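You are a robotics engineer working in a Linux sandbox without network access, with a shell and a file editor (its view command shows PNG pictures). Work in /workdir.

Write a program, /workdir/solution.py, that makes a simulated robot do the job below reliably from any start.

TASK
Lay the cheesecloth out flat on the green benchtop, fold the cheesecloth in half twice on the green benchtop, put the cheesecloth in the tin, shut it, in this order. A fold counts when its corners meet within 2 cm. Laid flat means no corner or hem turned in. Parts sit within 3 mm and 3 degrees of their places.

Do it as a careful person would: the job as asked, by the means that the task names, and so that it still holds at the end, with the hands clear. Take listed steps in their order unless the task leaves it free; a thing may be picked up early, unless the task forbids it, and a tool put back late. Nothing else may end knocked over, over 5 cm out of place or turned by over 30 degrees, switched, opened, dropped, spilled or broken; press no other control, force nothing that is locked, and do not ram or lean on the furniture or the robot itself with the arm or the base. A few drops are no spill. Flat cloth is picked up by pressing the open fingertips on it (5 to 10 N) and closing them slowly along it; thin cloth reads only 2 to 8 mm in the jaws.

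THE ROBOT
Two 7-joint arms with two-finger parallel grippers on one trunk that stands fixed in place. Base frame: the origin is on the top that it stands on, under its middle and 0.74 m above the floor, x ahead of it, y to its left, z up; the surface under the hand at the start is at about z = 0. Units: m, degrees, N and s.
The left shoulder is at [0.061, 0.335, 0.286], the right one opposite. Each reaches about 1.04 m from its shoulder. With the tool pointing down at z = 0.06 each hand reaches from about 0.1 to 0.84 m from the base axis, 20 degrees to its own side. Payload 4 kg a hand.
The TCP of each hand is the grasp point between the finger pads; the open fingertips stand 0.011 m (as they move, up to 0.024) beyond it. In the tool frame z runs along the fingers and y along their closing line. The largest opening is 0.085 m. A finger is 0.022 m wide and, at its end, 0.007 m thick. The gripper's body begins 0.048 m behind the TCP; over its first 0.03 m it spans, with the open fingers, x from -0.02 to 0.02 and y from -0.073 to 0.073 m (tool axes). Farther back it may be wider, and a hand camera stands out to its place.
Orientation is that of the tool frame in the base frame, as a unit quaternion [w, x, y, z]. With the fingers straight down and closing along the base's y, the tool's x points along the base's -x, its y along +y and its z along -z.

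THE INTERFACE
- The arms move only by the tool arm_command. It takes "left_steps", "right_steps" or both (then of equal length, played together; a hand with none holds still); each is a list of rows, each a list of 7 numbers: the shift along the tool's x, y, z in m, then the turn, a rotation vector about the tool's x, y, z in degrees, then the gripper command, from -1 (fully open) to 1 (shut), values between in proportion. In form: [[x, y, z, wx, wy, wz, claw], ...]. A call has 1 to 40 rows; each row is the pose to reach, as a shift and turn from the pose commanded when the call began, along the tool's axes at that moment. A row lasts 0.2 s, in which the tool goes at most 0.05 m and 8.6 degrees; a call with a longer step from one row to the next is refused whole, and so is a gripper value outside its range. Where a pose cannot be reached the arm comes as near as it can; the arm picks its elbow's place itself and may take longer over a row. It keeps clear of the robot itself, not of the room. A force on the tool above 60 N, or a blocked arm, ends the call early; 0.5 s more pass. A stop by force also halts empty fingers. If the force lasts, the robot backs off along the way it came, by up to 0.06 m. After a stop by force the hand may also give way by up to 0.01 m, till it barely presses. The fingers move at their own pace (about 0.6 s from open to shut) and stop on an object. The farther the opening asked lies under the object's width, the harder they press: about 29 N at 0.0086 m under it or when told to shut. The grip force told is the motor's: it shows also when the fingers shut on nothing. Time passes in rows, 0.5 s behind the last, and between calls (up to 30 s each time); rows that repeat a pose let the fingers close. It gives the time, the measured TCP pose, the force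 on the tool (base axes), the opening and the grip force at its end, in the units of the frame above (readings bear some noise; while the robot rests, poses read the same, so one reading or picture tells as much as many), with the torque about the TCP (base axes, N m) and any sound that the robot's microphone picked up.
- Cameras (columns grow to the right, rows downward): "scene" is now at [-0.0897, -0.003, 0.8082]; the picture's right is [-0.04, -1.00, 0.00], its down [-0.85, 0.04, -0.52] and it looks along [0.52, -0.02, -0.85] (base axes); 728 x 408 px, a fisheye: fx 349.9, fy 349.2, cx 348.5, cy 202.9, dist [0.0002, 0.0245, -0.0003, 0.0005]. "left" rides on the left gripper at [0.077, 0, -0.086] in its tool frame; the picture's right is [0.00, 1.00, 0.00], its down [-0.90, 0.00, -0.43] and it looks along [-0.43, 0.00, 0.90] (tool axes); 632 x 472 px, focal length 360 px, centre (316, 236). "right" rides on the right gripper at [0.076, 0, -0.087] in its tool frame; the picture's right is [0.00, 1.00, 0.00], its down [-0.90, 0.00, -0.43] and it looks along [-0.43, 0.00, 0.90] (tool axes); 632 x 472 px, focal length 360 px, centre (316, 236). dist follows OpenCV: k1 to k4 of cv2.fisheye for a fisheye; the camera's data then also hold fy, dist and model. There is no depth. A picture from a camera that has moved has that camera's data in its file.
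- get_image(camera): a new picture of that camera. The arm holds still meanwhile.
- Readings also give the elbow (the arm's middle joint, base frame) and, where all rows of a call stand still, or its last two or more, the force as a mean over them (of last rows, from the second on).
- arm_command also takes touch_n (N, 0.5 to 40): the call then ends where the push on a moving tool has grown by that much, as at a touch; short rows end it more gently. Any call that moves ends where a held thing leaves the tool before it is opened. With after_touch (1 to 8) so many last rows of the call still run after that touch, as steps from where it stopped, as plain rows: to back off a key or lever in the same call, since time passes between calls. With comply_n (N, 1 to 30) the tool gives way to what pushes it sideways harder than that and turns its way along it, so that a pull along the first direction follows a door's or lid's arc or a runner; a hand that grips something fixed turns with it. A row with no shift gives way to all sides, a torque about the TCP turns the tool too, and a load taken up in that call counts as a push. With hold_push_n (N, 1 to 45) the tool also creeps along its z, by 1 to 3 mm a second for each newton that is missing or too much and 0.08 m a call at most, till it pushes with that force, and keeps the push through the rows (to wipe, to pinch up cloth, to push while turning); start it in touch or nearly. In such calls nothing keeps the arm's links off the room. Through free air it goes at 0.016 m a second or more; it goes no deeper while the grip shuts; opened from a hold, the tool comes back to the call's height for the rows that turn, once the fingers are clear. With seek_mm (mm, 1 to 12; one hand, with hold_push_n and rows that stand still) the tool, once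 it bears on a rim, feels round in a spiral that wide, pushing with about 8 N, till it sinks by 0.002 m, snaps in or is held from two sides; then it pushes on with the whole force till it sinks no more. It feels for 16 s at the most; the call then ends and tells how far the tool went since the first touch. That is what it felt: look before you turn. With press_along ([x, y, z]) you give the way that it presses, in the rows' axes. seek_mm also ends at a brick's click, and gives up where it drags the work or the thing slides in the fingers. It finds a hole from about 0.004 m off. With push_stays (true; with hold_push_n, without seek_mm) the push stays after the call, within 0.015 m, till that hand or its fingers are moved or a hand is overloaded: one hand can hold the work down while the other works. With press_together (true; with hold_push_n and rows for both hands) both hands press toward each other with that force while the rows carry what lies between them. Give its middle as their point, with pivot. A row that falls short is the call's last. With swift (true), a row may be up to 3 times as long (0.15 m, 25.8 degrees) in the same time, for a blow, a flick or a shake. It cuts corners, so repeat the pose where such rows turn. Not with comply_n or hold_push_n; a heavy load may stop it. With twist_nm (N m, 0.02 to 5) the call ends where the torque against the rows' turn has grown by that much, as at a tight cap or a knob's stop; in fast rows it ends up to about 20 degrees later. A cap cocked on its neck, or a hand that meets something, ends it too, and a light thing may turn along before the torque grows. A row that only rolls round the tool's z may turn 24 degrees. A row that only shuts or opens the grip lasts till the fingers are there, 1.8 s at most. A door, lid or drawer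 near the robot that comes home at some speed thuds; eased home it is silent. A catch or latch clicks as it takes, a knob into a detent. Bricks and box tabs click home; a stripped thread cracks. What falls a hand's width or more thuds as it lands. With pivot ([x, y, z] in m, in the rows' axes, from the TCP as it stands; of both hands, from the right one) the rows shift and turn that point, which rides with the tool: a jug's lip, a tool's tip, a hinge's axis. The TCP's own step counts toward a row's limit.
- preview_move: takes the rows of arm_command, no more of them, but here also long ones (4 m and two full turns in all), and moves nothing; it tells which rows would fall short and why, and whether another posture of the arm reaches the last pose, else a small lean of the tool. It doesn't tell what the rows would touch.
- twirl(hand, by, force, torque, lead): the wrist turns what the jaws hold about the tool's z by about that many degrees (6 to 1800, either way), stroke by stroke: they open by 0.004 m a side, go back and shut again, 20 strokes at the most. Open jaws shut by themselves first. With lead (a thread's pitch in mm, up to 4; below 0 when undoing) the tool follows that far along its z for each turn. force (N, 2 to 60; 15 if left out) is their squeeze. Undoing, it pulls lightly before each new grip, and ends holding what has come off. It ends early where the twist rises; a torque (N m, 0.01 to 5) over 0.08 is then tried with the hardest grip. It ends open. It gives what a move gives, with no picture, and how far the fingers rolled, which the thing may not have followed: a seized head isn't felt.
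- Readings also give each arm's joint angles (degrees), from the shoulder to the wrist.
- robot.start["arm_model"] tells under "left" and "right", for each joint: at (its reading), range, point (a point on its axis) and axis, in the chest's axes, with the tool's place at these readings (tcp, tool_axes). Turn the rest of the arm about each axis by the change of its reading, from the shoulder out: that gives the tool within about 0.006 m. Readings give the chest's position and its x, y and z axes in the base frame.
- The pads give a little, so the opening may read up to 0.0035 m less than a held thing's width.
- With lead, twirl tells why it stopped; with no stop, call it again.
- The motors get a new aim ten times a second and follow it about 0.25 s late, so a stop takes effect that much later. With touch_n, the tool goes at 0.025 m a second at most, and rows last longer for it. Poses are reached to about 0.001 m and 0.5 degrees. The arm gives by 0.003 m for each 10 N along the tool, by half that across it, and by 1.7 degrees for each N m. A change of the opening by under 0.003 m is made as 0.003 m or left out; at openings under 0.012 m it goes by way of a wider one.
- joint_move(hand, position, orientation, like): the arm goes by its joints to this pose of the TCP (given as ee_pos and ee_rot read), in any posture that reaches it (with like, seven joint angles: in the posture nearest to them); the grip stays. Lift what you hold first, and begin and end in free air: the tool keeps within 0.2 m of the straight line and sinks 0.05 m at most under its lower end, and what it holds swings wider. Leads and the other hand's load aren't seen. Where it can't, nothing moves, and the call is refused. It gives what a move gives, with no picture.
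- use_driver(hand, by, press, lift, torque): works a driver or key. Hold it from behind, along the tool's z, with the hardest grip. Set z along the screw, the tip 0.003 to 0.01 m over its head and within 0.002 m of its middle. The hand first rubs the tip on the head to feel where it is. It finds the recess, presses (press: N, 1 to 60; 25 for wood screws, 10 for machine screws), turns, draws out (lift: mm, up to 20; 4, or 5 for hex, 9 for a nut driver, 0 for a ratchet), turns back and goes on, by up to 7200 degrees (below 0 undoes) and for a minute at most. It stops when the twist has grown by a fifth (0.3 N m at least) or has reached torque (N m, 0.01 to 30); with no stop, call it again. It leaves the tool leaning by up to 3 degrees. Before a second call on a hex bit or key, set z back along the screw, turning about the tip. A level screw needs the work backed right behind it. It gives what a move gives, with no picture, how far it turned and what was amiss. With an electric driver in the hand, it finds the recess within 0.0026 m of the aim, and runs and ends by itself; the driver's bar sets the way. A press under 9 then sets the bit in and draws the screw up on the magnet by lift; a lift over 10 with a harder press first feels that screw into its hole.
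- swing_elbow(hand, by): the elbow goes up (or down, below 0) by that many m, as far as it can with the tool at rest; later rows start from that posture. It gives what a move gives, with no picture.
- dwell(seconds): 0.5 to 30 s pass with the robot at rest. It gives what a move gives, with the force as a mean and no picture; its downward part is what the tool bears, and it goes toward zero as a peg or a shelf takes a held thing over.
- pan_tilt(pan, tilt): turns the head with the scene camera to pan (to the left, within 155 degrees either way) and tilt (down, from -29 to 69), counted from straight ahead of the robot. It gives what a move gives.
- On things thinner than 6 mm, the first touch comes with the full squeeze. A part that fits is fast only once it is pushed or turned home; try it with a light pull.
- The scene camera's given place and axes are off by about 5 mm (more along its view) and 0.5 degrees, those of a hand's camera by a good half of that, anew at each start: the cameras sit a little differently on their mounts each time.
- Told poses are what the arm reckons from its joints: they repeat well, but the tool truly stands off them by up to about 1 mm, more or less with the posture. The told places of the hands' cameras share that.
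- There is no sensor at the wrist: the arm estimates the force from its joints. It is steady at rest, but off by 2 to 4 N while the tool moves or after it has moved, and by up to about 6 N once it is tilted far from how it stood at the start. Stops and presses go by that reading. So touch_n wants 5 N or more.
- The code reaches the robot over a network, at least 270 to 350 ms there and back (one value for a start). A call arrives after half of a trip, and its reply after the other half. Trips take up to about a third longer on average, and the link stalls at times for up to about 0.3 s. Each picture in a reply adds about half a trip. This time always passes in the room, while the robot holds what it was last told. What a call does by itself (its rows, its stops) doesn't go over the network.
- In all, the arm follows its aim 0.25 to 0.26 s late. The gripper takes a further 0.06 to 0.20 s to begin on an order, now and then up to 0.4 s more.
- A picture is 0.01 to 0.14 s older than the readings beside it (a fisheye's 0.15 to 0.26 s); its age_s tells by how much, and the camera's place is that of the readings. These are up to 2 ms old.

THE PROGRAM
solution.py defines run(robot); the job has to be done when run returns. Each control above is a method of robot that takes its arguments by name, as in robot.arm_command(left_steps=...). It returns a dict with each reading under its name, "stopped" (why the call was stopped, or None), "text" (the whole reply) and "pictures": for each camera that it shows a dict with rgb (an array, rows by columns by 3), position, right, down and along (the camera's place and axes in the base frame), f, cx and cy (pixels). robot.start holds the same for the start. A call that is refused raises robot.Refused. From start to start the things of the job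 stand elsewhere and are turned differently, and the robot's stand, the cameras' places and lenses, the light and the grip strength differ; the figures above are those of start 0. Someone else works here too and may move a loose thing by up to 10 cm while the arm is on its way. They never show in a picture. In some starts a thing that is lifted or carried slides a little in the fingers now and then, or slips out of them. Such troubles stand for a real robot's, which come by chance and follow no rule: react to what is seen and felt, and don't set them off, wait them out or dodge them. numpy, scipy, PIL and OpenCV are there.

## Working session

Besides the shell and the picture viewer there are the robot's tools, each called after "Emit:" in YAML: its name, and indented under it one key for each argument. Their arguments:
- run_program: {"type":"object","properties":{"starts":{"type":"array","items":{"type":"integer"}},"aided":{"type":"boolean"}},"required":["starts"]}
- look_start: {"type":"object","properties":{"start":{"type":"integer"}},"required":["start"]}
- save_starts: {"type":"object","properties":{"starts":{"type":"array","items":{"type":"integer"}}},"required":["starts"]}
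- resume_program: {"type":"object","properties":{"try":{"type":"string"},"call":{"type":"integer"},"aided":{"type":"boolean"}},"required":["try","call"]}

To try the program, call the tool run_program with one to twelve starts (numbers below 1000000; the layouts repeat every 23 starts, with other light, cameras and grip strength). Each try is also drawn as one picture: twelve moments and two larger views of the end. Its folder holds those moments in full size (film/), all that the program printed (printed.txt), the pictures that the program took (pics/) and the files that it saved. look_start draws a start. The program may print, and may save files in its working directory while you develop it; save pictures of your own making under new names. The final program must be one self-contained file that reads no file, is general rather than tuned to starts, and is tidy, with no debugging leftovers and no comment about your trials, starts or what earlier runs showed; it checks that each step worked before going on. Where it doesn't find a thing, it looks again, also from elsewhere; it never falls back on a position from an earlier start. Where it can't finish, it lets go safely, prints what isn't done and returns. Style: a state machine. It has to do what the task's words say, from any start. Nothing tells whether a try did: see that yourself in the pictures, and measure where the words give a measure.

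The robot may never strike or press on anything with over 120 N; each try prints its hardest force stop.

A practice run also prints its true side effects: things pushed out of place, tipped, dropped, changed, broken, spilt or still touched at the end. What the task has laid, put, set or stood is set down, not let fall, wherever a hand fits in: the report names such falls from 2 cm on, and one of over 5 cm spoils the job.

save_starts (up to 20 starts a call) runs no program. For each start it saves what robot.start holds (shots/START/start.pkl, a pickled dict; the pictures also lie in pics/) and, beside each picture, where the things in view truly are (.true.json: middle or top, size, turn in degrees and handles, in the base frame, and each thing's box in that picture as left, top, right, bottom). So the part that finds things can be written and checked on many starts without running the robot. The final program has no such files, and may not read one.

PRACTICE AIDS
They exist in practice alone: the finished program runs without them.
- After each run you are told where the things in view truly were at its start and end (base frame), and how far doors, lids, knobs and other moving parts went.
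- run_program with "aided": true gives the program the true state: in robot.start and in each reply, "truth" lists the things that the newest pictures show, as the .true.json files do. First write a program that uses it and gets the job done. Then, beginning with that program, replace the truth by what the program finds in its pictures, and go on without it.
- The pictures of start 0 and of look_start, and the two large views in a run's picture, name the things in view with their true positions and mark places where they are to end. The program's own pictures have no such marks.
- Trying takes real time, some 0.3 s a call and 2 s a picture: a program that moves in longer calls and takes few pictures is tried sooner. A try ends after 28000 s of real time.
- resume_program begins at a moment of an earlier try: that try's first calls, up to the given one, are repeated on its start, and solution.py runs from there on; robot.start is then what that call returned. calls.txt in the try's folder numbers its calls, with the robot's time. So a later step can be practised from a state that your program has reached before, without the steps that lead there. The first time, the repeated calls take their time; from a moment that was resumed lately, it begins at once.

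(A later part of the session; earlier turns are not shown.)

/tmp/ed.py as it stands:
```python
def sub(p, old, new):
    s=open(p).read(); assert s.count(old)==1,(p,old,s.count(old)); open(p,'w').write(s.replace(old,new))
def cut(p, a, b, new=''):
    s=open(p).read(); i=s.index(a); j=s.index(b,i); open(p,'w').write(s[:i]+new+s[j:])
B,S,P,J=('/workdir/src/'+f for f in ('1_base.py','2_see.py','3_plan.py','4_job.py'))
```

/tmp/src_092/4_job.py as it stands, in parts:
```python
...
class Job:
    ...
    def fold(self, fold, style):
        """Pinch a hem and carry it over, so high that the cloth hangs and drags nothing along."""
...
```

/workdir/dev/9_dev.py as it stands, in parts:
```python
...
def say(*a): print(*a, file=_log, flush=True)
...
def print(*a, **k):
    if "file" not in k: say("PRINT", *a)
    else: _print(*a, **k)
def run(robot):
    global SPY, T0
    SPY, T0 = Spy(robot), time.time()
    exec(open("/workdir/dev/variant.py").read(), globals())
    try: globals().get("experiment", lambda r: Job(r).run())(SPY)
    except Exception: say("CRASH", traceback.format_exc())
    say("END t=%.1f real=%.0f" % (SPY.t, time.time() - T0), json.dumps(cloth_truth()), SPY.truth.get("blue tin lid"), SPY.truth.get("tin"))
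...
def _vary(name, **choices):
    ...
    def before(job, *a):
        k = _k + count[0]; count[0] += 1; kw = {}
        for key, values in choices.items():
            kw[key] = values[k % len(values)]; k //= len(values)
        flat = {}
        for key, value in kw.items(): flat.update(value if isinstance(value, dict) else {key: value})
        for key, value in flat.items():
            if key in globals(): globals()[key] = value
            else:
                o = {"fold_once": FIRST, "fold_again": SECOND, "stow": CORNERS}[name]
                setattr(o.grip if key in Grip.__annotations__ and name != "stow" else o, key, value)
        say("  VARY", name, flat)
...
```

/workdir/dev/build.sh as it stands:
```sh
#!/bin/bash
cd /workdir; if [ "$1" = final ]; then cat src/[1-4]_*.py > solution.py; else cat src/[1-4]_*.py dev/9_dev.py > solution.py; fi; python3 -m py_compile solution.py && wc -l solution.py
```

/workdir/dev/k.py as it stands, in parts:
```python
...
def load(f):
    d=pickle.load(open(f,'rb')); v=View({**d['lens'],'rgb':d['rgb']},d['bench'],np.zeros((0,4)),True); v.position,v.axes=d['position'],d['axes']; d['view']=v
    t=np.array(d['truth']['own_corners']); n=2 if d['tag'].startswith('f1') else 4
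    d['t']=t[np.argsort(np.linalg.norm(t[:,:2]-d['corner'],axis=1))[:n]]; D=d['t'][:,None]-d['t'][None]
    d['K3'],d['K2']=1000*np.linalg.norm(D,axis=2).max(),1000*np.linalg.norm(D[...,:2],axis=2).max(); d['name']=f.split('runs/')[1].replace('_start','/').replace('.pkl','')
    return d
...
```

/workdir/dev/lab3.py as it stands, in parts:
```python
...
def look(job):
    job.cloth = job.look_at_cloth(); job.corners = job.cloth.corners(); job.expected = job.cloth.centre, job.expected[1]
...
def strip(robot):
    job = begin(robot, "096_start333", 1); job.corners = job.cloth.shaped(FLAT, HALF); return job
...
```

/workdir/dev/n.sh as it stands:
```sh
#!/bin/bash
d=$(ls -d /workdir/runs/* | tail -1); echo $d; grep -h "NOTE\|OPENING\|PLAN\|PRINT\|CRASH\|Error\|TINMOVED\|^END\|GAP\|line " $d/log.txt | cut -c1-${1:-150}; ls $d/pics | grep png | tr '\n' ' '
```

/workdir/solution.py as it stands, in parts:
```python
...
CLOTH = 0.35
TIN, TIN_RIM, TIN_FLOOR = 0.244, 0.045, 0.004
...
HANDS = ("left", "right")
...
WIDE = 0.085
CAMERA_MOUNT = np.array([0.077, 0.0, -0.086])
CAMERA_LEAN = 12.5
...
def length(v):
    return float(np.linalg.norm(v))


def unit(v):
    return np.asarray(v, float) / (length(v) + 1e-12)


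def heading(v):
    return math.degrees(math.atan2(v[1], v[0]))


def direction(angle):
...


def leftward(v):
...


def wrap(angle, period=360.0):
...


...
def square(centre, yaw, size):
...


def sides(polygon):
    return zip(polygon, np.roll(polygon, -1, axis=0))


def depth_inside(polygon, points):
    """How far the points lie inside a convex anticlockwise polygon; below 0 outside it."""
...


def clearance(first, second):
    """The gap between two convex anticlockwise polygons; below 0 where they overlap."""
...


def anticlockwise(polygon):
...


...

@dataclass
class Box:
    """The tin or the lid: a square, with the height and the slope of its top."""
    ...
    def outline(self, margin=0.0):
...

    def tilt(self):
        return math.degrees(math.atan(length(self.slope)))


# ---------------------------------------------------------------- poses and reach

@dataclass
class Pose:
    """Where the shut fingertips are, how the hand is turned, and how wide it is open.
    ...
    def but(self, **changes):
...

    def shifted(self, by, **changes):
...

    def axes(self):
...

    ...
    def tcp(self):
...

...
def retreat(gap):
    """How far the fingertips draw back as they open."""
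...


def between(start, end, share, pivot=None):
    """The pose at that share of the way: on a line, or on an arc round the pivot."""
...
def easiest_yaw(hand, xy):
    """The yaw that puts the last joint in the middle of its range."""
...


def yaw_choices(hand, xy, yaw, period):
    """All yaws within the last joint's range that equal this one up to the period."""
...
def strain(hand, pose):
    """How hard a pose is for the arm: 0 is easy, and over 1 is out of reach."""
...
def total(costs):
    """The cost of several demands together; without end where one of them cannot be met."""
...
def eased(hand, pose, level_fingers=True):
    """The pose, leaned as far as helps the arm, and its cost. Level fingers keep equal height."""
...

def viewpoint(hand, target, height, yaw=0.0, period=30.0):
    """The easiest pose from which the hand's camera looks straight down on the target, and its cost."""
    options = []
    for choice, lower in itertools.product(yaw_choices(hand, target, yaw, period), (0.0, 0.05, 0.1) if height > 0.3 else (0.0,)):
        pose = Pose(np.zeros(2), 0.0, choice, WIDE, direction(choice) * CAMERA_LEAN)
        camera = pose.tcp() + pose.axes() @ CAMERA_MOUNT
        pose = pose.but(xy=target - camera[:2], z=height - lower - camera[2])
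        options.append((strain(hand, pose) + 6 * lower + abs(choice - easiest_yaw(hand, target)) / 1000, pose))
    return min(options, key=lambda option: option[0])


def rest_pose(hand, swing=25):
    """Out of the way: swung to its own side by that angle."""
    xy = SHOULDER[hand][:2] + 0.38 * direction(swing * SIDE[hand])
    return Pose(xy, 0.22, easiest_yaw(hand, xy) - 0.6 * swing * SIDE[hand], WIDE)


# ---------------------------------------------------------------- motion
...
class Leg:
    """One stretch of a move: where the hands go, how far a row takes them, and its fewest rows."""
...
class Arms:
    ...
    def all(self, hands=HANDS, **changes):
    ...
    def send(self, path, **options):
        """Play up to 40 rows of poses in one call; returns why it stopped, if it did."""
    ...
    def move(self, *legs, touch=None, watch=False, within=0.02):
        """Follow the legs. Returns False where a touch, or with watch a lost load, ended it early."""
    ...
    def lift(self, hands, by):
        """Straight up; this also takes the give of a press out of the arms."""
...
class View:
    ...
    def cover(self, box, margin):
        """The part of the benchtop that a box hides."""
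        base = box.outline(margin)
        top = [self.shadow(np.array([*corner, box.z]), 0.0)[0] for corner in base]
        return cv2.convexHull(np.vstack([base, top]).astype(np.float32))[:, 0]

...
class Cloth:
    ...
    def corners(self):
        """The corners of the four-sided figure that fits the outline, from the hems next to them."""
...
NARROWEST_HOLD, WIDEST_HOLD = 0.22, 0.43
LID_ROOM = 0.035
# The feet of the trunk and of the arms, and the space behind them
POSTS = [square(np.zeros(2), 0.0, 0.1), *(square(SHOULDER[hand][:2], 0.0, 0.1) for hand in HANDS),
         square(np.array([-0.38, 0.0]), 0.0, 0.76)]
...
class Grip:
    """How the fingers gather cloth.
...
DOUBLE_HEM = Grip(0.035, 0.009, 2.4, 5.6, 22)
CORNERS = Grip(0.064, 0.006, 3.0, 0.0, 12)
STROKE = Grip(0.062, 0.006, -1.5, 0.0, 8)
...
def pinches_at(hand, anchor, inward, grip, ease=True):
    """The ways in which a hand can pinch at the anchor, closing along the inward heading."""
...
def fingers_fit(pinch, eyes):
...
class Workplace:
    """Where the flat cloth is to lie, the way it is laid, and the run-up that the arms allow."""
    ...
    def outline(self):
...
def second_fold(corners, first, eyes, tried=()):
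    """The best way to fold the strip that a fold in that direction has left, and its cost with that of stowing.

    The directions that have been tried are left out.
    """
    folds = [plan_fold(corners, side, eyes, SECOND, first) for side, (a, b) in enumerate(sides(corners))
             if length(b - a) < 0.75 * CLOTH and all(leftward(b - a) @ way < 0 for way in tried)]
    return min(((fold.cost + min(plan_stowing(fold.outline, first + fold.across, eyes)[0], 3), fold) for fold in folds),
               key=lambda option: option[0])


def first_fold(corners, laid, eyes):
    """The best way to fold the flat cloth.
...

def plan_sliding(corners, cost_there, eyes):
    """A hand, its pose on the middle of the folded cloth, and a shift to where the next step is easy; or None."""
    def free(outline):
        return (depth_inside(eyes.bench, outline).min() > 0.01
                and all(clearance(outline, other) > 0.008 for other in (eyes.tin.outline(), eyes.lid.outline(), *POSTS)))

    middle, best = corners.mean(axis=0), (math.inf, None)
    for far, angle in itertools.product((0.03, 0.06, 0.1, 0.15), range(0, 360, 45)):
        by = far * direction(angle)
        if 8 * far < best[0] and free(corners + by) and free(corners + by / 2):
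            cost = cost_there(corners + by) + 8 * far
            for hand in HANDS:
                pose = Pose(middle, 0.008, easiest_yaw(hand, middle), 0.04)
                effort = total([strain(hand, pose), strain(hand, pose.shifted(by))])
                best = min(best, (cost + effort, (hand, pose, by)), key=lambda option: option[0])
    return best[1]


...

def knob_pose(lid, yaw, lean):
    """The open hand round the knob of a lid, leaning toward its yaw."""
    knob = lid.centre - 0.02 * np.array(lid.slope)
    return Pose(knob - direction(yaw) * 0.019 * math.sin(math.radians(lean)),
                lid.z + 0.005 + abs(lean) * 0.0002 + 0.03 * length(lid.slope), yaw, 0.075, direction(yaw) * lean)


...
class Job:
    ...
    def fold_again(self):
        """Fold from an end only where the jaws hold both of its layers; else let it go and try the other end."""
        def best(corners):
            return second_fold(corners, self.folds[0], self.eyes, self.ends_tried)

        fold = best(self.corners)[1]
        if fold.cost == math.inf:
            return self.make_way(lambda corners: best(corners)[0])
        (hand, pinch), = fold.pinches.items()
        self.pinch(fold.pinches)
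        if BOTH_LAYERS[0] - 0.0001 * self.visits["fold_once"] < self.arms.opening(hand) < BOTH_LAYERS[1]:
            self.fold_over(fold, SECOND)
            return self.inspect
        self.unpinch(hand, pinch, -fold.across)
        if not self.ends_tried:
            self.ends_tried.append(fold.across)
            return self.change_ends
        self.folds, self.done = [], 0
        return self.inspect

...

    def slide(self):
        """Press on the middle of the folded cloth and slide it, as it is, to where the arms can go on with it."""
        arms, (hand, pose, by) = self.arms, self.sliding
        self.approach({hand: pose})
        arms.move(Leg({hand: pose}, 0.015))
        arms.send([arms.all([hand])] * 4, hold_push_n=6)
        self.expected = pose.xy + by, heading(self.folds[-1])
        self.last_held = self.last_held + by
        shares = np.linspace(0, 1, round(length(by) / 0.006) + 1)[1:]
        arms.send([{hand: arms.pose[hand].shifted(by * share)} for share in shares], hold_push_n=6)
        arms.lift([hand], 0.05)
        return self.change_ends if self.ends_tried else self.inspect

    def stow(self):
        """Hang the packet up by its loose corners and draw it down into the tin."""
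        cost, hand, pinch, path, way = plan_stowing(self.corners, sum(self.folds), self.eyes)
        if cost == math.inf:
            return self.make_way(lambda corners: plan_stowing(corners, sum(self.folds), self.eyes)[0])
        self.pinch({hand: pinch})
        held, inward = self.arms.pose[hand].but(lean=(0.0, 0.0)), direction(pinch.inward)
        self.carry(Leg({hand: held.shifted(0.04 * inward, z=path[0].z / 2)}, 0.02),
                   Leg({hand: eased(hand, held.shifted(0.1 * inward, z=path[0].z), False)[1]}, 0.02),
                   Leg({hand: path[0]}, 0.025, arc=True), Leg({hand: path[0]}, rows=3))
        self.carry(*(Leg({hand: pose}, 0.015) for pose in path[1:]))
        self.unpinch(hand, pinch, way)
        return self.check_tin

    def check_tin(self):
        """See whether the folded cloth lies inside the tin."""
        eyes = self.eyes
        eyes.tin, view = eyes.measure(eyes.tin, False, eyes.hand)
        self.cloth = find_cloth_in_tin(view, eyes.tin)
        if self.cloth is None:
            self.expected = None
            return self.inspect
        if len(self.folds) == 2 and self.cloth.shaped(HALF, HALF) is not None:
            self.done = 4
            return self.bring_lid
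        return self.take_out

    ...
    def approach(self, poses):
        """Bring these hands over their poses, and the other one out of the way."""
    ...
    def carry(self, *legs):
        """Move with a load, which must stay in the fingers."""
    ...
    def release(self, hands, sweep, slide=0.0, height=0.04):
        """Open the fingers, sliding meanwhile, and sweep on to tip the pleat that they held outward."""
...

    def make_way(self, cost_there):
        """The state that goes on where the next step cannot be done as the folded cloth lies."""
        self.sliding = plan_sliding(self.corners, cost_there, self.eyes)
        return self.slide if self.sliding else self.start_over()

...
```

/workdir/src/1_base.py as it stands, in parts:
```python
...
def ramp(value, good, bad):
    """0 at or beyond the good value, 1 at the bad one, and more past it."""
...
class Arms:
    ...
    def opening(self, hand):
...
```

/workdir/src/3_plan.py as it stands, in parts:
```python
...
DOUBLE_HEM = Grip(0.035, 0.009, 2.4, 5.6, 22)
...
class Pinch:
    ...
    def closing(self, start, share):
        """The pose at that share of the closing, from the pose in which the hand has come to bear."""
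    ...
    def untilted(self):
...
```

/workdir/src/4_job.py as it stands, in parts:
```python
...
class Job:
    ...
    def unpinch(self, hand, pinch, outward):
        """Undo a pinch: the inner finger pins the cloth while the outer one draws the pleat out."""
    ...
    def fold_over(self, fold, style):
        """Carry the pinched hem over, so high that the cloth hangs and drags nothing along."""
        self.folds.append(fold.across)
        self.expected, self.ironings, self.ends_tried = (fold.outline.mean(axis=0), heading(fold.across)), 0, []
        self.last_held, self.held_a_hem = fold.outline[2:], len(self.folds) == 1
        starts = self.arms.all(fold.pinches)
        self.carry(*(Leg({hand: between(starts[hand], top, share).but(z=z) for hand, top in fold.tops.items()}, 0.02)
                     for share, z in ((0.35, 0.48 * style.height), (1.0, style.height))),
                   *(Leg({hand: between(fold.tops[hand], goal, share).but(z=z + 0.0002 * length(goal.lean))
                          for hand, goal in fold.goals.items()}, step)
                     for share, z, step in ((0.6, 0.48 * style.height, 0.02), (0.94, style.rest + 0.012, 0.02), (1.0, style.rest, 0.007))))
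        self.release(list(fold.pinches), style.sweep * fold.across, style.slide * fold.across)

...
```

```bash
cd /workdir; cp -r src /tmp/src_099; cat > /tmp/e1.py <<'EOF'
exec(open('/tmp/ed.py').read())
sub(B,'''def sides(polygon):''','''def moved(polygon, by, turn):
    """The polygon turned about its middle and shifted."""
    middle, ahead = polygon.mean(axis=0), direction(turn)
    return middle + by + (polygon - middle) @ np.array([ahead, leftward(ahead)])


def hull(*polygons):
    return anticlockwise(cv2.convexHull(np.vstack(polygons).astype(np.float32))[:, 0])


def sides(polygon):''')
sub(S,'''        return cv2.convexHull(np.vstack([base, top]).astype(np.float32))[:, 0]''','''        return hull(base, top)''')
cut(B,'def viewpoint(','def rest_pose','''def viewpoint(hand, target, height, yaw=0.0, period=30.0):
    """The easiest pose from which the hand's camera looks straight down on the target, and its cost.

    Another height, or a yaw that does not equal this one up to the period, costs extra.
    """
    yaws = [(0.0, choice) for choice in yaw_choices(hand, target, yaw, period)]
    yaws += [(0.6, choice) for choice in yaw_choices(hand, target, yaw, 30.0)]
    options = []
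    for (extra, choice), higher in itertools.product(yaws, (0.0, -0.05, -0.1) if height > 0.3 else (0.0, 0.04)):
        pose = Pose(np.zeros(2), 0.0, choice, WIDE, direction(choice) * CAMERA_LEAN)
        camera = pose.tcp() + pose.axes() @ CAMERA_MOUNT
        pose = pose.but(xy=target - camera[:2], z=height + higher - camera[2])
        options.append((strain(hand, pose) + extra + 6 * abs(higher) + abs(choice - easiest_yaw(hand, target)) / 1000, pose))
    return min(options, key=lambda option: option[0])


''')
sub(P,'CORNERS = Grip(0.064, 0.006, 3.0, 0.0, 12)','CREASE = Grip(0.028, 0.008, 6.0, 0.0, 10)')
sub(P,'''min(plan_stowing(fold.outline, first + fold.across, eyes)[0], 3), fold)''','''min(plan_stowing(fold.outline, fold.across, eyes).cost, 0.3), fold)''')
cut(P,'def plan_sliding(','def knob_pose','''def room_round(outline, eyes):
    """How far cloth with this outline lies from the benchtop's edge and from all that stands on it."""
    return min(depth_inside(eyes.bench, outline).min(),
               *(clearance(outline, other) for other in (eyes.tin.outline(), eyes.lid.outline(), *POSTS)))


def free_slide(corners, by, turn, eyes):
    """Short steps (shift, turn) that bring the cloth to its goal clear of all things; None if there is no such way."""
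    least, goal = min(0.008, room_round(corners, eyes) - 0.001), np.array([*by, turn])
    for halt in (goal / 2, goal * (1, 1, 0), goal * (0, 0, 1)):
        steps = [np.zeros(3)]
        for end in (halt, goal):
            rest = end - steps[-1]
            steps += list(np.linspace(steps[-1], end, 1 + math.ceil(max(length(rest[:2]) / 0.007, abs(rest[2]) / 6)))[1:])
        if all(room_round(moved(corners, step[:2], step[2]), eyes) > least for step in steps[::-2]):
            return steps
    return None


def plan_sliding(corners, moves, cost_there, eyes):
    """The best of these moves (shift, turn) for the folded cloth: a hand and its poses on the cloth's middle; or None."""
    middle, best = corners.mean(axis=0), (math.inf, None)
    for by, turn in sorted(moves, key=lambda move: length(move[0])):
        cost = 3 * length(by) + abs(turn) / 600
        steps = free_slide(corners, by, turn, eyes) if cost < best[0] else None
        cost += cost_there(moved(corners, by, turn), turn) if steps else math.inf
        for hand in HANDS if cost < best[0] else ():
            for yaw in yaw_choices(hand, middle, heading(corners[2] - corners[0]), 90):
                poses = [Pose(middle + step[:2], 0.009 - retreat(SLIDING_GAP), yaw + step[2], SLIDING_GAP) for step in steps]
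                effort = total([max(strain(hand, pose) for pose in poses[:1] + poses[::-4])])
                best = min(best, (cost + effort, (hand, poses)), key=lambda option: option[0])
    return best[1]


def shifts():
    return [(far * direction(angle), 0.0) for far in (0.03, 0.06, 0.1, 0.15) for angle in range(0, 360, 45)]


def moves_to_tin(corners, across, tin):
    """The moves that bring the packet in front of a side of the tin, with its last crease ahead."""
    inward = crease_of(corners, across)[1]
    return [(tin.centre - (run_up + CLOTH / 4) * way + aside * leftward(way) - corners.mean(axis=0),
             wrap(heading(-way) - heading(inward)))
            for way in tin.ways_in() for run_up in (0.18, 0.22, 0.26, 0.3) for aside in (0.0, -0.02, 0.02)]


def crease_of(corners, across):
    """The middle of the crease that a fold in that direction has made, and the way from there into the cloth."""
    a, b = max(sides(corners), key=lambda side: leftward(side[1] - side[0]) @ across)
    return (a + b) / 2, leftward(unit(b - a))


@dataclass
class Stowing:
    """A way to draw the packet into the tin: the hand, its pinch, its poses from there on, and their direction."""
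    cost: float = math.inf
    hand: str = None
    pinch: Pinch = None
    path: list = None
    way: np.ndarray = None


def plan_stowing(corners, across, eyes):
    """The cheapest way to take the packet by its last crease and draw it straight over the rim into the tin."""
    tin, best = eyes.tin, Stowing()
    crease, inward = crease_of(corners, across)
    way = min(tin.ways_in(), key=lambda way: way @ inward)
    turn, ahead = wrap(heading(-way) - heading(inward)), tin.centre - crease
    lane = hull(corners, square(tin.centre - TIN / 2 * way, tin.yaw, CLOTH / 2))
    if (abs(turn) > 12 or abs(ahead @ leftward(way)) > 0.14 * (ahead @ way) or ahead @ way < 0.17
            or any(clearance(lane, other) < 0 for other in (eyes.lid.outline(), *POSTS))):
        return best
    end = CLOTH / 4 - CREASE.bite + 0.01
    stages = ((-0.17, 0.07), (-0.11, 0.07), (-0.06, 0.03), (-0.02, 0.02), (end - 0.01, 0.018), (end, 0.012))
    for hand in HANDS:
        for pinch in pinches_at(hand, crease + CREASE.bite * inward, heading(inward), CREASE):
            if pinch.cost < 1 and fingers_fit(pinch, eyes):
                costs, path = zip(*(eased(hand, Pose(tin.centre + far * way, z, pinch.pose.yaw + turn, 0.0)) for far, z in stages))
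                best = min(best, Stowing(total([pinch.cost, max(costs)]), hand, pinch, path, way), key=lambda option: option.cost)
    return best


''')
sub(P,'LID_ROOM = 0.035\n','LID_ROOM = 0.035\nSLIDING_GAP = 0.06\n')
sub(B,'''    def tilt(self):
        return math.degrees(math.atan(length(self.slope)))
''','''    def tilt(self):
        return math.degrees(math.atan(length(self.slope)))

    def ways_in(self):
        return [direction(self.yaw + 90 * k) for k in range(4)]
''')
cut(J,'    def slide(self):','    def check_tin','''    def slide(self):
        """Press on the middle of the folded cloth and slide and turn it, as it is, to where the arms can go on with it."""
        arms, (hand, poses) = self.arms, self.sliding
        self.approach({hand: poses[0]})
        arms.move(Leg({hand: poses[0]}, 0.015))
        arms.send([arms.all([hand])] * 4, hold_push_n=6)
        for first in range(1, len(poses), 40):
            arms.send([{hand: pose.but(z=arms.pose[hand].z)} for pose in poses[first:first + 40]], hold_push_n=6)
        by, turn = arms.pose[hand].xy - poses[0].xy, arms.pose[hand].yaw - poses[0].yaw
        self.folds = [direction(heading(fold) + turn) for fold in self.folds]
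        self.expected, self.last_held = (arms.pose[hand].xy, heading(self.folds[-1])), self.last_held + by
        arms.lift([hand], 0.05)
        return self.change_ends if self.ends_tried else self.inspect

    def stow(self):
        """Take the packet by its last crease and draw it over the rim into the tin."""
        across = self.folds[1]
        plan = plan_stowing(self.corners, across, self.eyes)
        if plan.cost == math.inf:
            return self.make_way(moves_to_tin(self.corners, across, self.eyes.tin),
                                 lambda corners, turn: plan_stowing(corners, direction(heading(across) + turn), self.eyes).cost)
        self.done, hand = 2, plan.hand
        self.pinch({hand: plan.pinch})
        halfway = between(self.arms.pose[hand], plan.path[0], 0.5).but(z=0.04)
        self.carry(*(Leg({hand: pose}, 0.015) for pose in (halfway, *plan.path[:3])))
        self.carry(*(Leg({hand: pose}, 0.012) for pose in plan.path[3:]))
        self.release([hand], 0.012 * plan.way, height=0.07)
        return self.check_tin

''')
sub(J,'return self.make_way(lambda corners: best(corners)[0])','return self.make_way(shifts(), lambda corners, turn: best(corners)[0])')
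sub(J,'''    def make_way(self, cost_there):''','''    def make_way(self, moves, cost_there):''')
sub(J,'plan_sliding(self.corners, cost_there, self.eyes)','plan_sliding(self.corners, moves, cost_there, self.eyes)')
EOF
python3 /tmp/e1.py; sed -i 's/"stow": CORNERS/"stow": CREASE/' dev/9_dev.py; dev/build.sh final
cat > dev/stage.py <<'EOF'
import glob,pickle,sys,time,types
exec(open('/workdir/solution.py').read().split('def run(robot)')[0].replace('@dataclass','@dataclass'),globals())
for k in range(23):
    fs=[f for f in sorted(glob.glob('/workdir/runs/0[89]*/c01.pkl')) if int(f.split('start')[1].split('/')[0])%23==k and pickle.load(open(f,'rb'))['folds']==[]]
    d=pickle.load(open(fs[-1],'rb')); e=types.SimpleNamespace(bench=d['bench'],tin=Box(**d['tin']),lid=Box(**d['lid'])); place=Workplace(**d['place'])
    out=[]; t=time.time()
    f1=first_fold(place.outline(),direction(place.yaw),e); c,f2=second_fold(f1.outline,f1.across,e); f3=second_fold(f1.outline,f1.across,e,[f2.across])[1]
    for f in (f2,f3):
        p=plan_stowing(f.outline,f.across,e); s='%s in%4d c%.1f '%(list(f.pinches or '-')[0][0],heading(f.across),f.cost)
        if p.cost<math.inf: out.append(s+'direct %.2f %s'%(p.cost,p.hand[0])); continue
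        r=plan_sliding(f.outline,moves_to_tin(f.outline,f.across,e.tin),lambda c,turn: plan_stowing(c,direction(heading(f.across)+turn),e).cost,e)
        if r is None: out.append(s+'NONE'); continue
        by,turn=r[1][-1].xy-r[1][0].xy,r[1][-1].yaw-r[1][0].yaw; p=plan_stowing(moved(f.outline,by,turn),direction(heading(f.across)+turn),e)
        out.append(s+'slide %s %.2f %4d n%d -> %.2f %s'%(r[0][0],length(by),turn,len(r[1]),p.cost,p.hand[0]))
    print(k,'f1 %d'%heading(f1.across),' | '.join('%-48s'%o for o in out),'%.1fs'%(time.time()-t))
EOF
python3 dev/stage.py
```

```text
1973 solution.py
0 f1 180 l in -90 c0.0 slide l 0.18  -26 n29 -> 0.00 l    | l in  90 c0.0 slide l 0.10  153 n27 -> 0.00 l    0.4s
1 f1 180 l in -90 c0.0 slide l 0.12   15 n19 -> 0.02 l    | l in  90 c0.0 slide l 0.04 -164 n29 -> 0.02 l    0.4s
2 f1 180 r in -90 c0.0 direct 0.05 l                      | l in  90 c0.0 slide r 0.05  171 n31 -> 0.10 l    0.4s
3 f1 135 l in-135 c0.0 slide r 0.22  -30 n33 -> 0.00 l    | l in  45 c0.0 slide l 0.12  149 n27 -> 0.00 l    0.3s
4 f1 180 l in -90 c0.0 slide l 0.11    0 n19 -> 0.00 l    | l in  90 c0.0 slide l 0.08  179 n31 -> 0.00 l    0.4s
5 f1 180 l in -90 c0.0 slide l 0.13    9 n21 -> 0.00 l    | l in  90 c0.0 slide l 0.09 -170 n31 -> 0.00 l    0.4s
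6 f1 165 l in-105 c0.0 slide l 0.10    6 n17 -> 0.00 l    | l in  74 c0.0 slide l 0.05 -173 n31 -> 0.00 l    0.4s
7 f1 180 l in -90 c0.0 direct 0.01 l                      | l in  90 c0.0 slide l 0.02  176 n31 -> 0.01 l    0.4s
8 f1 135 l in-135 c0.0 NONE                               | l in  45 c0.0 NONE                               0.5s
9 f1 180 l in -90 c0.0 slide l 0.16  -26 n25 -> 0.00 l    | l in  90 c0.0 slide l 0.05  153 n27 -> 0.00 l    0.4s
10 f1 135 l in-135 c0.0 slide r 0.27  -35 n41 -> 0.00 l    | l in  45 c0.0 slide l 0.15  144 n27 -> 0.00 l    0.3s
11 f1 180 l in -90 c0.0 slide l 0.14    6 n21 -> 0.00 l    | l in  90 c0.0 slide l 0.08 -173 n31 -> 0.00 l    0.4s
12 f1 180 l in -90 c0.0 slide l 0.20   26 n29 -> 0.02 l    | l in  90 c0.0 slide l 0.11 -153 n27 -> 0.02 l    0.5s
13 f1 180 r in -90 c0.0 slide l 0.06  171 n31 -> 0.00 r    | r in  90 c0.0 slide l 0.10   -8 n17 -> 0.00 r    0.4s
14 f1 180 l in -90 c0.0 slide l 0.14  -16 n23 -> 0.01 l    | l in  90 c0.0 slide l 0.07  163 n29 -> 0.01 l    0.4s
15 f1 180 l in -90 c0.0 slide l 0.18  -26 n27 -> 0.00 l    | l in  90 c0.0 slide l 0.07  153 n27 -> 0.00 l    0.4s
16 f1 180 l in -90 c0.0 slide l 0.12  -14 n19 -> 0.00 l    | l in  90 c0.0 slide l 0.03  165 n29 -> 0.00 l    0.4s
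17 f1 180 l in -90 c0.0 slide l 0.12  -16 n19 -> 0.00 l    | l in  90 c0.0 slide l 0.03  163 n29 -> 0.00 l    0.4s
18 f1 180 l in -90 c0.0 slide l 0.11    6 n17 -> 0.00 l    | l in  90 c0.0 slide l 0.07 -173 n31 -> 0.00 l    0.4s
19 f1 180 l in -90 c0.0 slide l 0.20    6 n31 -> 0.00 l    | l in  90 c0.0 slide l 0.16 -173 n31 -> 0.00 l    0.5s
20 f1 180 l in -90 c0.0 slide l 0.09    4 n15 -> 0.00 l    | l in  90 c0.0 slide l 0.04 -175 n31 -> 0.00 l    0.4s
21 f1 180 l in -90 c0.0 slide r 0.34  -50 n51 -> 0.04 l    | l in  90 c0.0 slide r 0.19  129 n29 -> 0.04 l    0.5s
22 f1 180 l in -90 c0.0 slide l 0.11    3 n17 -> 0.00 l    | l in  90 c0.0 slide l 0.07 -176 n31 -> 0.00 l    0.4s
```

```bash
cd /workdir; python3 /tmp/lay.py
```

```text
(no output)
```

View /tmp/m.png

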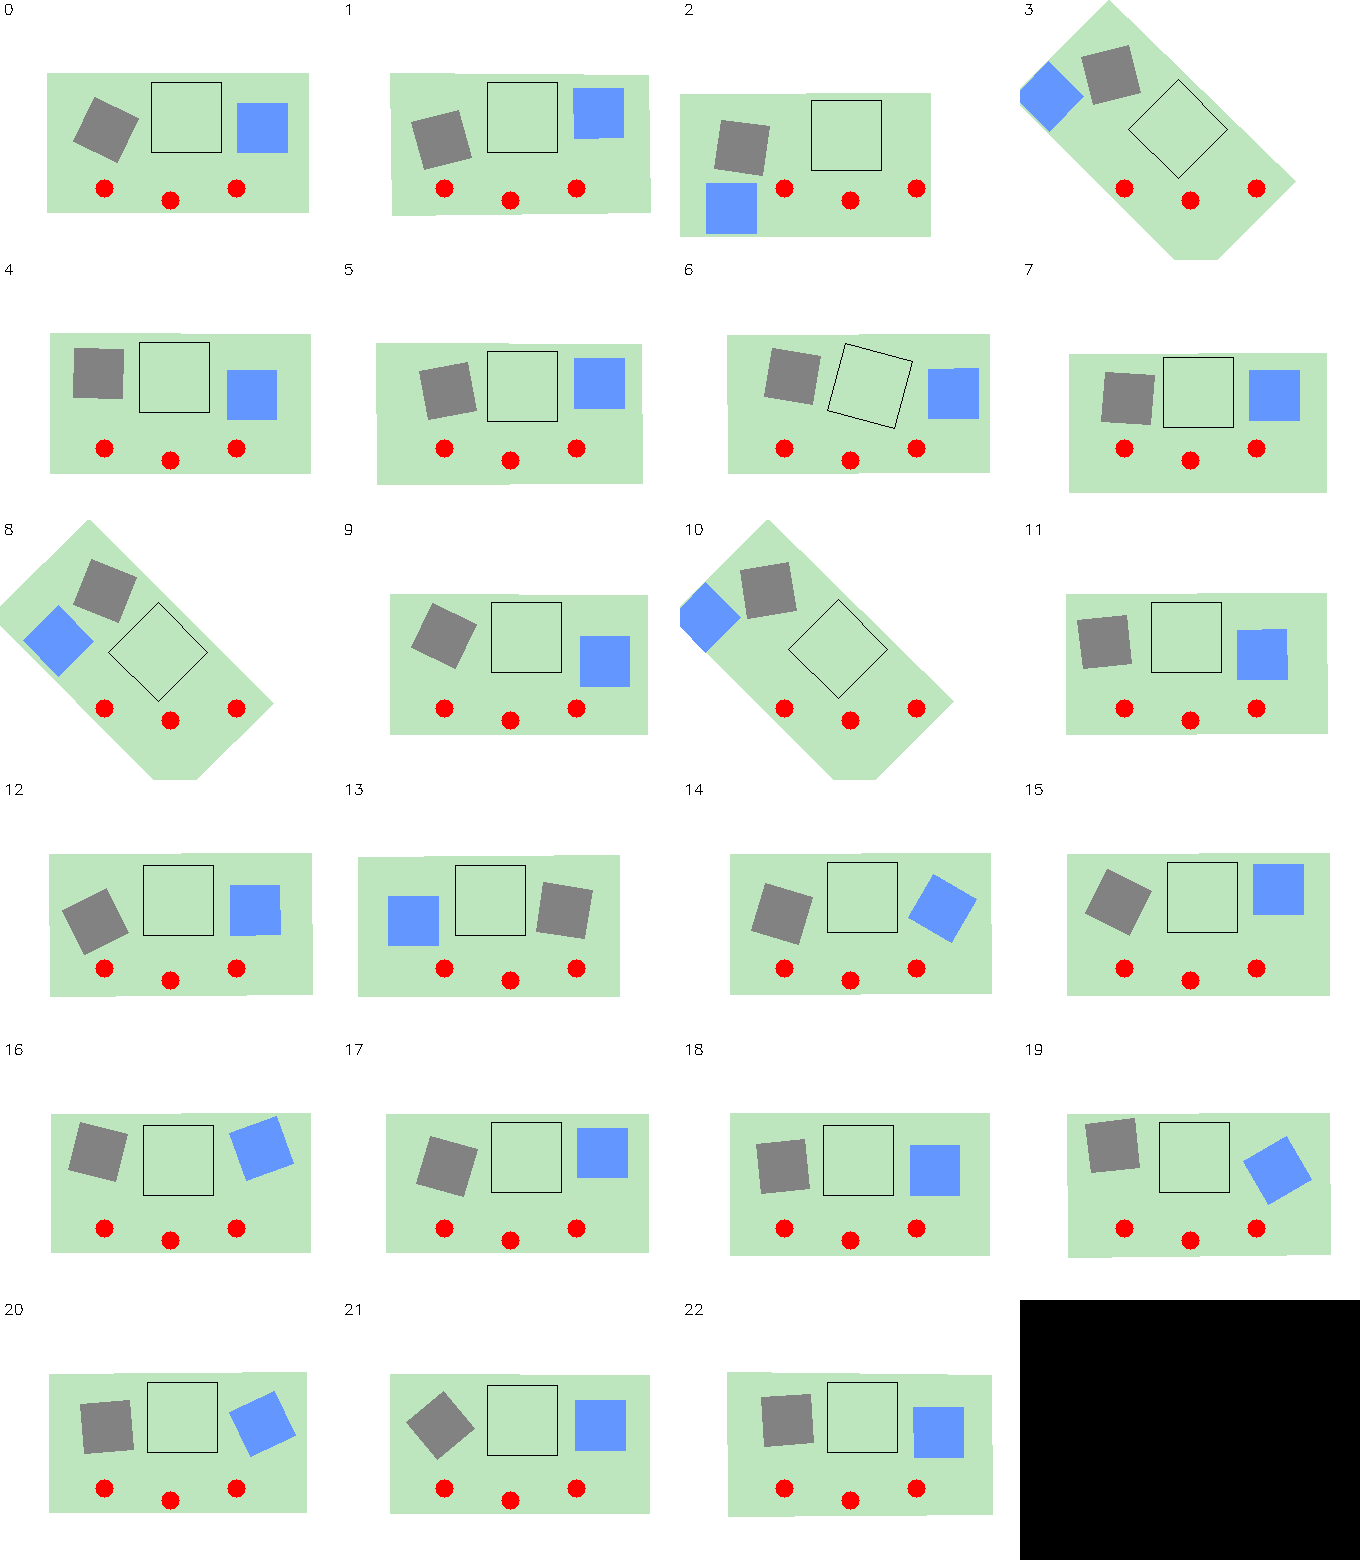

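```bash
cd /workdir; cat > /tmp/e2.py <<'EOF'
exec(open('/tmp/ed.py').read())
cut(P,'def moves_to_tin(','def crease_of','''def moves_to_tin(corners, across, tin):
    """The moves that bring the packet in front of a side of the tin, with its last crease ahead."""
    inward, moves = crease_of(corners, across)[1], []
    for way, slant, run_up in itertools.product(tin.ways_in(), (0, -8, 8, -16, 16, -24, 24), (0.05, 0.09, 0.13)):
        back = heading(-way) + slant
        middle = tin.centre - ENTRY * way + (run_up + CLOTH / 4) * direction(back)
        moves.append((middle - corners.mean(axis=0), wrap(back - heading(inward))))
    return moves


''')
cut(P,'    turn, ahead = wrap(heading(-way) - heading(inward)), tin.centre - crease','    end = CLOTH / 4','''    turn, ahead = wrap(heading(-way) - heading(inward)), tin.centre - ENTRY * way - crease
    lane = hull(corners, square(tin.centre - TIN / 2 * way, tin.yaw, CLOTH / 2))
    askew = [abs(turn) / 30, abs(ahead @ leftward(inward)) / (0.03 + 0.25 * length(ahead)), ramp(ahead @ way, 0.04, 0.015)]
    if max(askew) > 1 or any(clearance(lane, other) < 0 for other in (eyes.lid.outline(), *POSTS)):
        return best
''')
sub(P,'best = min(best, Stowing(total([pinch.cost, max(costs)]), hand, pinch, path, way), key=lambda option: option.cost)','''option = Stowing(total([pinch.cost, max(costs), *askew]), hand, pinch, path, way)
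                best = min(best, option, key=lambda option: option.cost)''')
sub(P,'SLIDING_GAP = 0.06\n',"SLIDING_GAP = 0.06\n# How far before the tin's middle the packet is to be in line with the tin\nENTRY = 0.15\n")
sub(P,'cost = 3 * length(by) + abs(turn) / 600','cost = length(by) + abs(turn) / 1000')
sub(J,'''        if plan.cost == math.inf:
            return self.make_way(moves_to_tin''','''        if plan.cost > (3.0 if self.sliding else 0.25):
            return self.make_way(moves_to_tin''')
sub(J,'self.ironings, self.ends_tried = (fold.outline.mean(axis=0), heading(fold.across)), 0, []','self.ironings, self.ends_tried = (fold.outline.mean(axis=0), heading(fold.across)), 0, []\n        self.sliding = None')
EOF
python3 /tmp/e2.py; dev/build.sh final; sed -i 's/if p.cost<math.inf: out/if p.cost<0.25: out/' dev/stage.py; python3 dev/stage.py
```

```text
1979 solution.py
0 f1 180 l in -90 c0.0 slide l 0.21  -26 n33 -> 0.00 l    | l in  90 c0.0 slide l 0.12  153 n27 -> 0.00 l    0.9s
1 f1 180 l in -90 c0.0 slide l 0.15   15 n23 -> 0.02 l    | l in  90 c0.0 slide l 0.06 -164 n29 -> 0.02 l    1.0s
2 f1 180 r in -90 c0.0 direct 0.13 l                      | l in  90 c0.0 slide r 0.08  171 n31 -> 0.14 l    0.8s
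3 f1 135 l in-135 c0.0 slide r 0.25  -30 n37 -> 0.00 l    | l in  45 c0.0 slide l 0.14  149 n27 -> 0.00 l    0.8s
4 f1 180 l in -90 c0.0 slide l 0.14    0 n23 -> 0.00 l    | l in  90 c0.0 slide l 0.10  179 n31 -> 0.00 l    0.8s
5 f1 180 l in -90 c0.0 slide l 0.15    9 n23 -> 0.00 l    | l in  90 c0.0 slide l 0.11 -170 n31 -> 0.00 l    0.8s
6 f1 165 l in-105 c0.0 slide l 0.13    6 n21 -> 0.00 l    | l in  74 c0.0 slide l 0.07 -173 n31 -> 0.00 l    0.7s
7 f1 180 l in  90 c0.0 slide l 0.04  176 n31 -> 0.01 l    | l in -90 c0.0 slide l 0.08   -3 n13 -> 0.01 l    0.6s
8 f1 135 l in-135 c0.0 slide l 0.24    6 n35 -> 0.28 l    | l in  45 c0.0 slide l 0.19 -173 n31 -> 0.28 l    0.9s
9 f1 180 l in -90 c0.0 slide l 0.18  -26 n29 -> 0.00 l    | l in  90 c0.0 slide l 0.06  153 n27 -> 0.00 l    0.8s
10 f1 135 l in-135 c0.0 slide l 0.33  -35 n49 -> 0.00 l    | l in  45 c0.0 slide l 0.18  144 n27 -> 0.00 l    0.8s
11 f1 180 l in -90 c0.0 slide l 0.16    6 n25 -> 0.00 l    | l in  90 c0.0 slide l 0.10 -173 n31 -> 0.00 l    0.8s
12 f1 180 l in -90 c0.0 slide l 0.22   26 n33 -> 0.02 l    | l in  90 c0.0 slide l 0.13 -153 n27 -> 0.02 l    1.1s
13 f1 180 r in -90 c0.0 slide l 0.08  171 n31 -> 0.00 r    | r in  90 c0.0 slide l 0.13   -8 n21 -> 0.00 r    0.6s
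14 f1 180 l in -90 c0.0 slide l 0.17  -16 n27 -> 0.01 l    | l in  90 c0.0 slide l 0.09  163 n29 -> 0.01 l    0.9s
15 f1 180 l in -90 c0.0 slide l 0.20  -26 n31 -> 0.00 l    | l in  90 c0.0 slide l 0.09  153 n27 -> 0.00 l    0.9s
16 f1 180 l in -90 c0.0 slide l 0.14  -14 n21 -> 0.00 l    | l in  90 c0.0 slide l 0.05  165 n29 -> 0.00 l    0.7s
17 f1 180 l in -90 c0.0 slide l 0.14  -16 n23 -> 0.00 l    | l in  90 c0.0 slide l 0.05  163 n29 -> 0.00 l    0.7s
18 f1 180 l in -90 c0.0 slide l 0.14    6 n21 -> 0.00 l    | l in  90 c0.0 slide l 0.09 -173 n31 -> 0.00 l    0.7s
19 f1 180 l in -90 c0.0 slide l 0.23    6 n35 -> 0.00 l    | l in  90 c0.0 slide l 0.18 -173 n31 -> 0.00 l    0.9s
20 f1 180 l in -90 c0.0 slide l 0.11    4 n19 -> 0.00 l    | l in  90 c0.0 slide l 0.06 -175 n31 -> 0.00 l    0.7s
21 f1 180 l in -90 c0.0 slide r 0.35  -50 n53 -> 0.07 l    | l in  90 c0.0 slide r 0.21  129 n33 -> 0.07 l    0.9s
22 f1 180 l in -90 c0.0 slide l 0.13    3 n21 -> 0.00 l    | l in  90 c0.0 slide l 0.09 -176 n31 -> 0.00 l    0.7s
```

```bash
cd /workdir; cat > dev/lab4.py <<'EOF'
exec(open("/workdir/dev/lab3.py").read(), globals())
def feel(job, hand, u, anchor, tag):
    r = job.arms.reading; p = job.arms.pose[hand]; v = leftward(u); f = np.array(r[hand + "_force"]); t = np.array(r[hand + "_ft_torque"])
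    say("  NOTE", tag, hand[0], "in%d" % heading(u), "lean u%.2f v%.2f" % (-p.lean @ u, p.lean @ v), "tip u%.1f z%.1f" % (1000 * (p.xy - anchor) @ u, 1000 * p.z), "F u%.1f v%.1f z%.1f" % (f[:2] @ u, f[:2] @ v, f[2]), "T v%.3f u%.3f" % (t[:2] @ v, t[:2] @ u), "op%.1f" % (1000 * job.arms.opening(hand)))
def end_pinch(job, hand, sign, share, grip, axis):
    c = job.corners; a, b = max(sides(c), key=lambda s: leftward(s[1] - s[0]) @ (sign * axis)); u = leftward(unit(b - a))
    if (a - b) @ job.folds[0] < 0: a, b = b, a
    return min(pinches_at(hand, a + share * (b - a) + grip.bite * u, heading(u), grip), key=lambda p: p.cost), u
EOF
cat > dev/variant.py <<'EOF'
exec(open("/workdir/dev/lab4.py").read(), globals())
def experiment(robot):
    job = strip(robot); arms = job.arms; axis = leftward(job.folds[0]); axis *= np.sign(axis[1])
    for hand, sign, share in (("left", 1, 0.47), ("right", 1, 0.75), ("right", -1, 0.47), ("left", -1, 0.75)):
        pinch, u = end_pinch(job, hand, sign, share, DOUBLE_HEM, axis); a = pinch.anchor
        job.approach({hand: pinch.pose}); feel(job, hand, u, a, "air")
        arms.move({hand: pinch.pose.but(z=0.001)}, touch=14); feel(job, hand, u, a, "down")
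        arms.send([arms.all([hand])] * 5, hold_push_n=22); feel(job, hand, u, a, "press")
        for d in (-2, 2, 2, -2):
            arms.send([{hand: arms.pose[hand].but(lean=arms.pose[hand].lean - d * u)}] * 4, hold_push_n=22); feel(job, hand, u, a, "tilt%+d" % d)
        arms.send([{hand: pinch.closing(arms.pose[hand], s)} for s in (*np.linspace(0, 1, 9)[1:], 1.0)], hold_push_n=22); feel(job, hand, u, a, "shut")
        arms.move(Leg({hand: arms.pose[hand].but(z=arms.pose[hand].z + 0.02, lean=pinch.untilted())}, 0.01), within=1.0); feel(job, hand, u, a, "up")
        job.unpinch(hand, pinch, -u); look(job)
EOF
dev/build.sh
```

```text
2122 solution.py
```

Emit:
resume_program:
  try: "096_start333"
  call: 94
  aided: true

```text
start 333: the program ran to its end; ended at 400 s after 65 calls; force stops 0; side effects: none; picture: runs/100_start333/film.png
truly, at the start (base frame, m): cheesecloth middle [0.429, 0.009, 0.021], its own corners [[0.347, -0.05, 0.001], [0.359, 0.076, 0.001], [0.39, 0.068, 0.042], [0.477, -0.09, 0.001]], 24% lying open; green benchtop top [0.28, -0.05, 0.0], turned -90.0 degrees; cloth tin top [0.39, 0.426, 0.004], turned 6.0 degrees; tin middle [0.39, 0.426, 0.023], turned 6.0 degrees; blue tin lid middle [0.314, -0.289, 0.022], turned -175.0 degrees
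truly, at the end (base frame, m): cheesecloth middle [0.325, -0.006, 0.003], its own corners [[0.248, -0.182, 0.001], [0.246, 0.173, 0.001], [0.236, 0.171, 0.001], [0.246, -0.185, 0.003]], 49% lying open; green benchtop top [0.28, -0.05, 0.0], turned -90.0 degrees; cloth tin top [0.39, 0.426, 0.004], turned 6.0 degrees; tin middle [0.39, 0.426, 0.023], turned 6.0 degrees; blue tin lid middle [0.331, -0.361, 0.022], turned -179.0 degrees
```

```bash
cd /workdir; dev/n.sh
```

```text
/workdir/runs/100_start333
  NOTE air l in91 lean u2.52 v0.15 tip u-22.0 z64.7 F u1.2 v-2.1 z-0.1 T v0.196 u0.165 op43.7
  NOTE down l in91 lean u2.29 v0.02 tip u-21.5 z1.2 F u0.2 v-2.0 z-0.6 T v-0.130 u0.367 op43.7
  NOTE press l in91 lean u2.52 v0.14 tip u-23.4 z-1.8 F u5.0 v1.0 z21.7 T v-0.406 u0.209 op45.6
  NOTE tilt-2 l in91 lean u1.03 v0.24 tip u-21.9 z-2.0 F u4.0 v0.8 z21.8 T v-0.766 u0.220 op45.6
  NOTE tilt+2 l in91 lean u0.80 v0.01 tip u-29.2 z-3.7 F u-0.8 v0.1 z18.7 T v0.371 u0.330 op47.3
  NOTE tilt+2 l in91 lean u2.86 v0.04 tip u-30.5 z-4.1 F u-2.1 v-0.2 z21.7 T v0.424 u0.221 op47.7
  NOTE tilt-2 l in91 lean u0.69 v0.12 tip u-30.4 z-4.4 F u-3.2 v-0.8 z21.7 T v0.471 u0.343 op47.7
  NOTE shut l in91 lean u6.65 v0.20 tip u-9.3 z0.9 F u-4.7 v-0.7 z21.8 T v-0.085 u0.198 op4.0
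  NOTE up l in91 lean u1.04 v-0.45 tip u0.4 z3.8 F u2.3 v-0.1 z-3.8 T v0.273 u-0.093 op4.0
  NOTE air r in90 lean u2.18 v0.24 tip u-21.4 z65.1 F u0.0 v0.5 z-0.9 T v-0.100 u0.009 op44.3
  NOTE down r in90 lean u2.52 v-0.22 tip u-21.8 z1.0 F u-1.3 v-0.2 z-0.5 T v-0.211 u0.078 op44.3
  NOTE press r in90 lean u1.95 v-0.10 tip u-22.1 z-1.9 F u-4.4 v2.6 z21.7 T v-0.123 u0.299 op46.0
  NOTE tilt-2 r in90 lean u1.03 v0.12 tip u-20.6 z-2.0 F u-1.6 v2.8 z21.0 T v-0.401 u0.087 op46.8
  NOTE tilt+2 r in90 lean u2.29 v-0.11 tip u-22.4 z-1.9 F u-2.7 v1.6 z21.8 T v-0.063 u0.329 op46.0
  NOTE tilt+2 r in90 lean u3.55 v0.13 tip u-24.2 z-2.3 F u-5.8 v0.7 z22.1 T v0.397 u0.363 op46.8
  NOTE tilt-2 r in90 lean u2.18 v0.13 tip u-22.7 z-2.0 F u-3.3 v2.1 z21.8 T v0.059 u0.061 op46.4
  NOTE shut r in90 lean u7.68 v0.05 tip u-4.8 z0.9 F u-8.9 v-0.2 z19.3 T v0.189 u0.072 op6.1
  NOTE up r in90 lean u0.35 v-0.46 tip u-0.4 z12.9 F u-0.6 v1.2 z-0.8 T v-0.159 u-0.121 op4.8
  NOTE air r in-87 lean u2.29 v0.05 tip u-23.1 z66.2 F u-0.6 v1.7 z-1.3 T v-0.097 u-0.334 op43.7
  NOTE down r in-87 lean u2.29 v0.04 tip u-22.1 z0.6 F u-0.3 v-0.8 z0.6 T v-0.002 u0.050 op43.7
  NOTE press r in-87 lean u2.52 v-0.07 tip u-23.8 z-1.8 F u4.2 v-4.0 z23.3 T v-0.246 u-0.110 op45.6
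  NOTE tilt-2 r in-87 lean u1.14 v0.14 tip u-22.7 z-1.9 F u4.7 v-2.9 z22.8 T v-0.600 u-0.013 op46.0
  NOTE tilt+2 r in-87 lean u2.18 v-0.19 tip u-24.8 z-1.8 F u3.0 v-2.9 z22.3 T v-0.191 u0.013 op45.1
  NOTE tilt+2 r in-87 lean u3.44 v-0.28 tip u-26.6 z-2.3 F u1.4 v-2.3 z21.9 T v0.196 u0.108 op46.0
  NOTE tilt-2 r in-87 lean u2.18 v-0.31 tip u-25.0 z-2.0 F u2.8 v-3.8 z23.1 T v0.057 u0.072 op45.6
  NOTE shut r in-87 lean u6.77 v-0.33 tip u-8.7 z1.1 F u-5.7 v-0.8 z22.2 T v0.223 u-0.071 op6.7
  NOTE up r in-87 lean u1.14 v0.25 tip u0.0 z5.7 F u1.1 v-0.3 z0.2 T v0.180 u0.007 op6.7
  NOTE air l in-85 lean u2.63 v0.11 tip u-20.6 z65.2 F u-1.4 v0.4 z-0.2 T v-0.277 u-0.182 op44.3
  NOTE down l in-85 lean u2.64 v-0.02 tip u-22.3 z0.9 F u-3.2 v1.1 z-2.4 T v-0.553 u-0.113 op44.3
  NOTE press l in-85 lean u2.18 v-0.04 tip u-21.7 z-1.9 F u-6.9 v-2.0 z20.7 T v-0.225 u-0.198 op46.0
  NOTE tilt-2 l in-85 lean u0.92 v-0.20 tip u-19.9 z-2.1 F u-4.4 v-3.6 z22.6 T v-0.680 u-0.283 op47.3
  NOTE tilt+2 l in-85 lean u2.30 v-0.15 tip u-21.6 z-2.2 F u-5.3 v-1.8 z20.7 T v-0.379 u-0.420 op46.4
  NOTE tilt+2 l in-85 lean u3.55 v0.01 tip u-23.7 z-2.2 F u-8.2 v-2.5 z21.9 T v-0.130 u-0.261 op47.3
  NOTE tilt-2 l in-85 lean u2.07 v-0.16 tip u-21.8 z-2.2 F u-6.2 v-1.9 z20.2 T v-0.275 u-0.332 op46.4
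  NOTE shut l in-85 lean u7.46 v-0.21 tip u-5.1 z1.0 F u-12.4 v1.5 z20.5 T v0.041 u-0.398 op7.6
  NOTE up l in-85 lean u0.69 v0.02 tip u-0.3 z13.7 F u-1.5 v-0.3 z0.5 T v-0.301 u-0.003 op7.1
END t=399.7 real=291 {"own_corners": [[0.248, -0.182, 0.001], [0.246, 0.173, 0.001], [0.236, 0.171, 0.001], [0.246, -0.185, 0.003]], "lies_open": 0.49
124_left.png 129_left.png 146_left.png 163_left.png 181_left.png 197_left.png 
```

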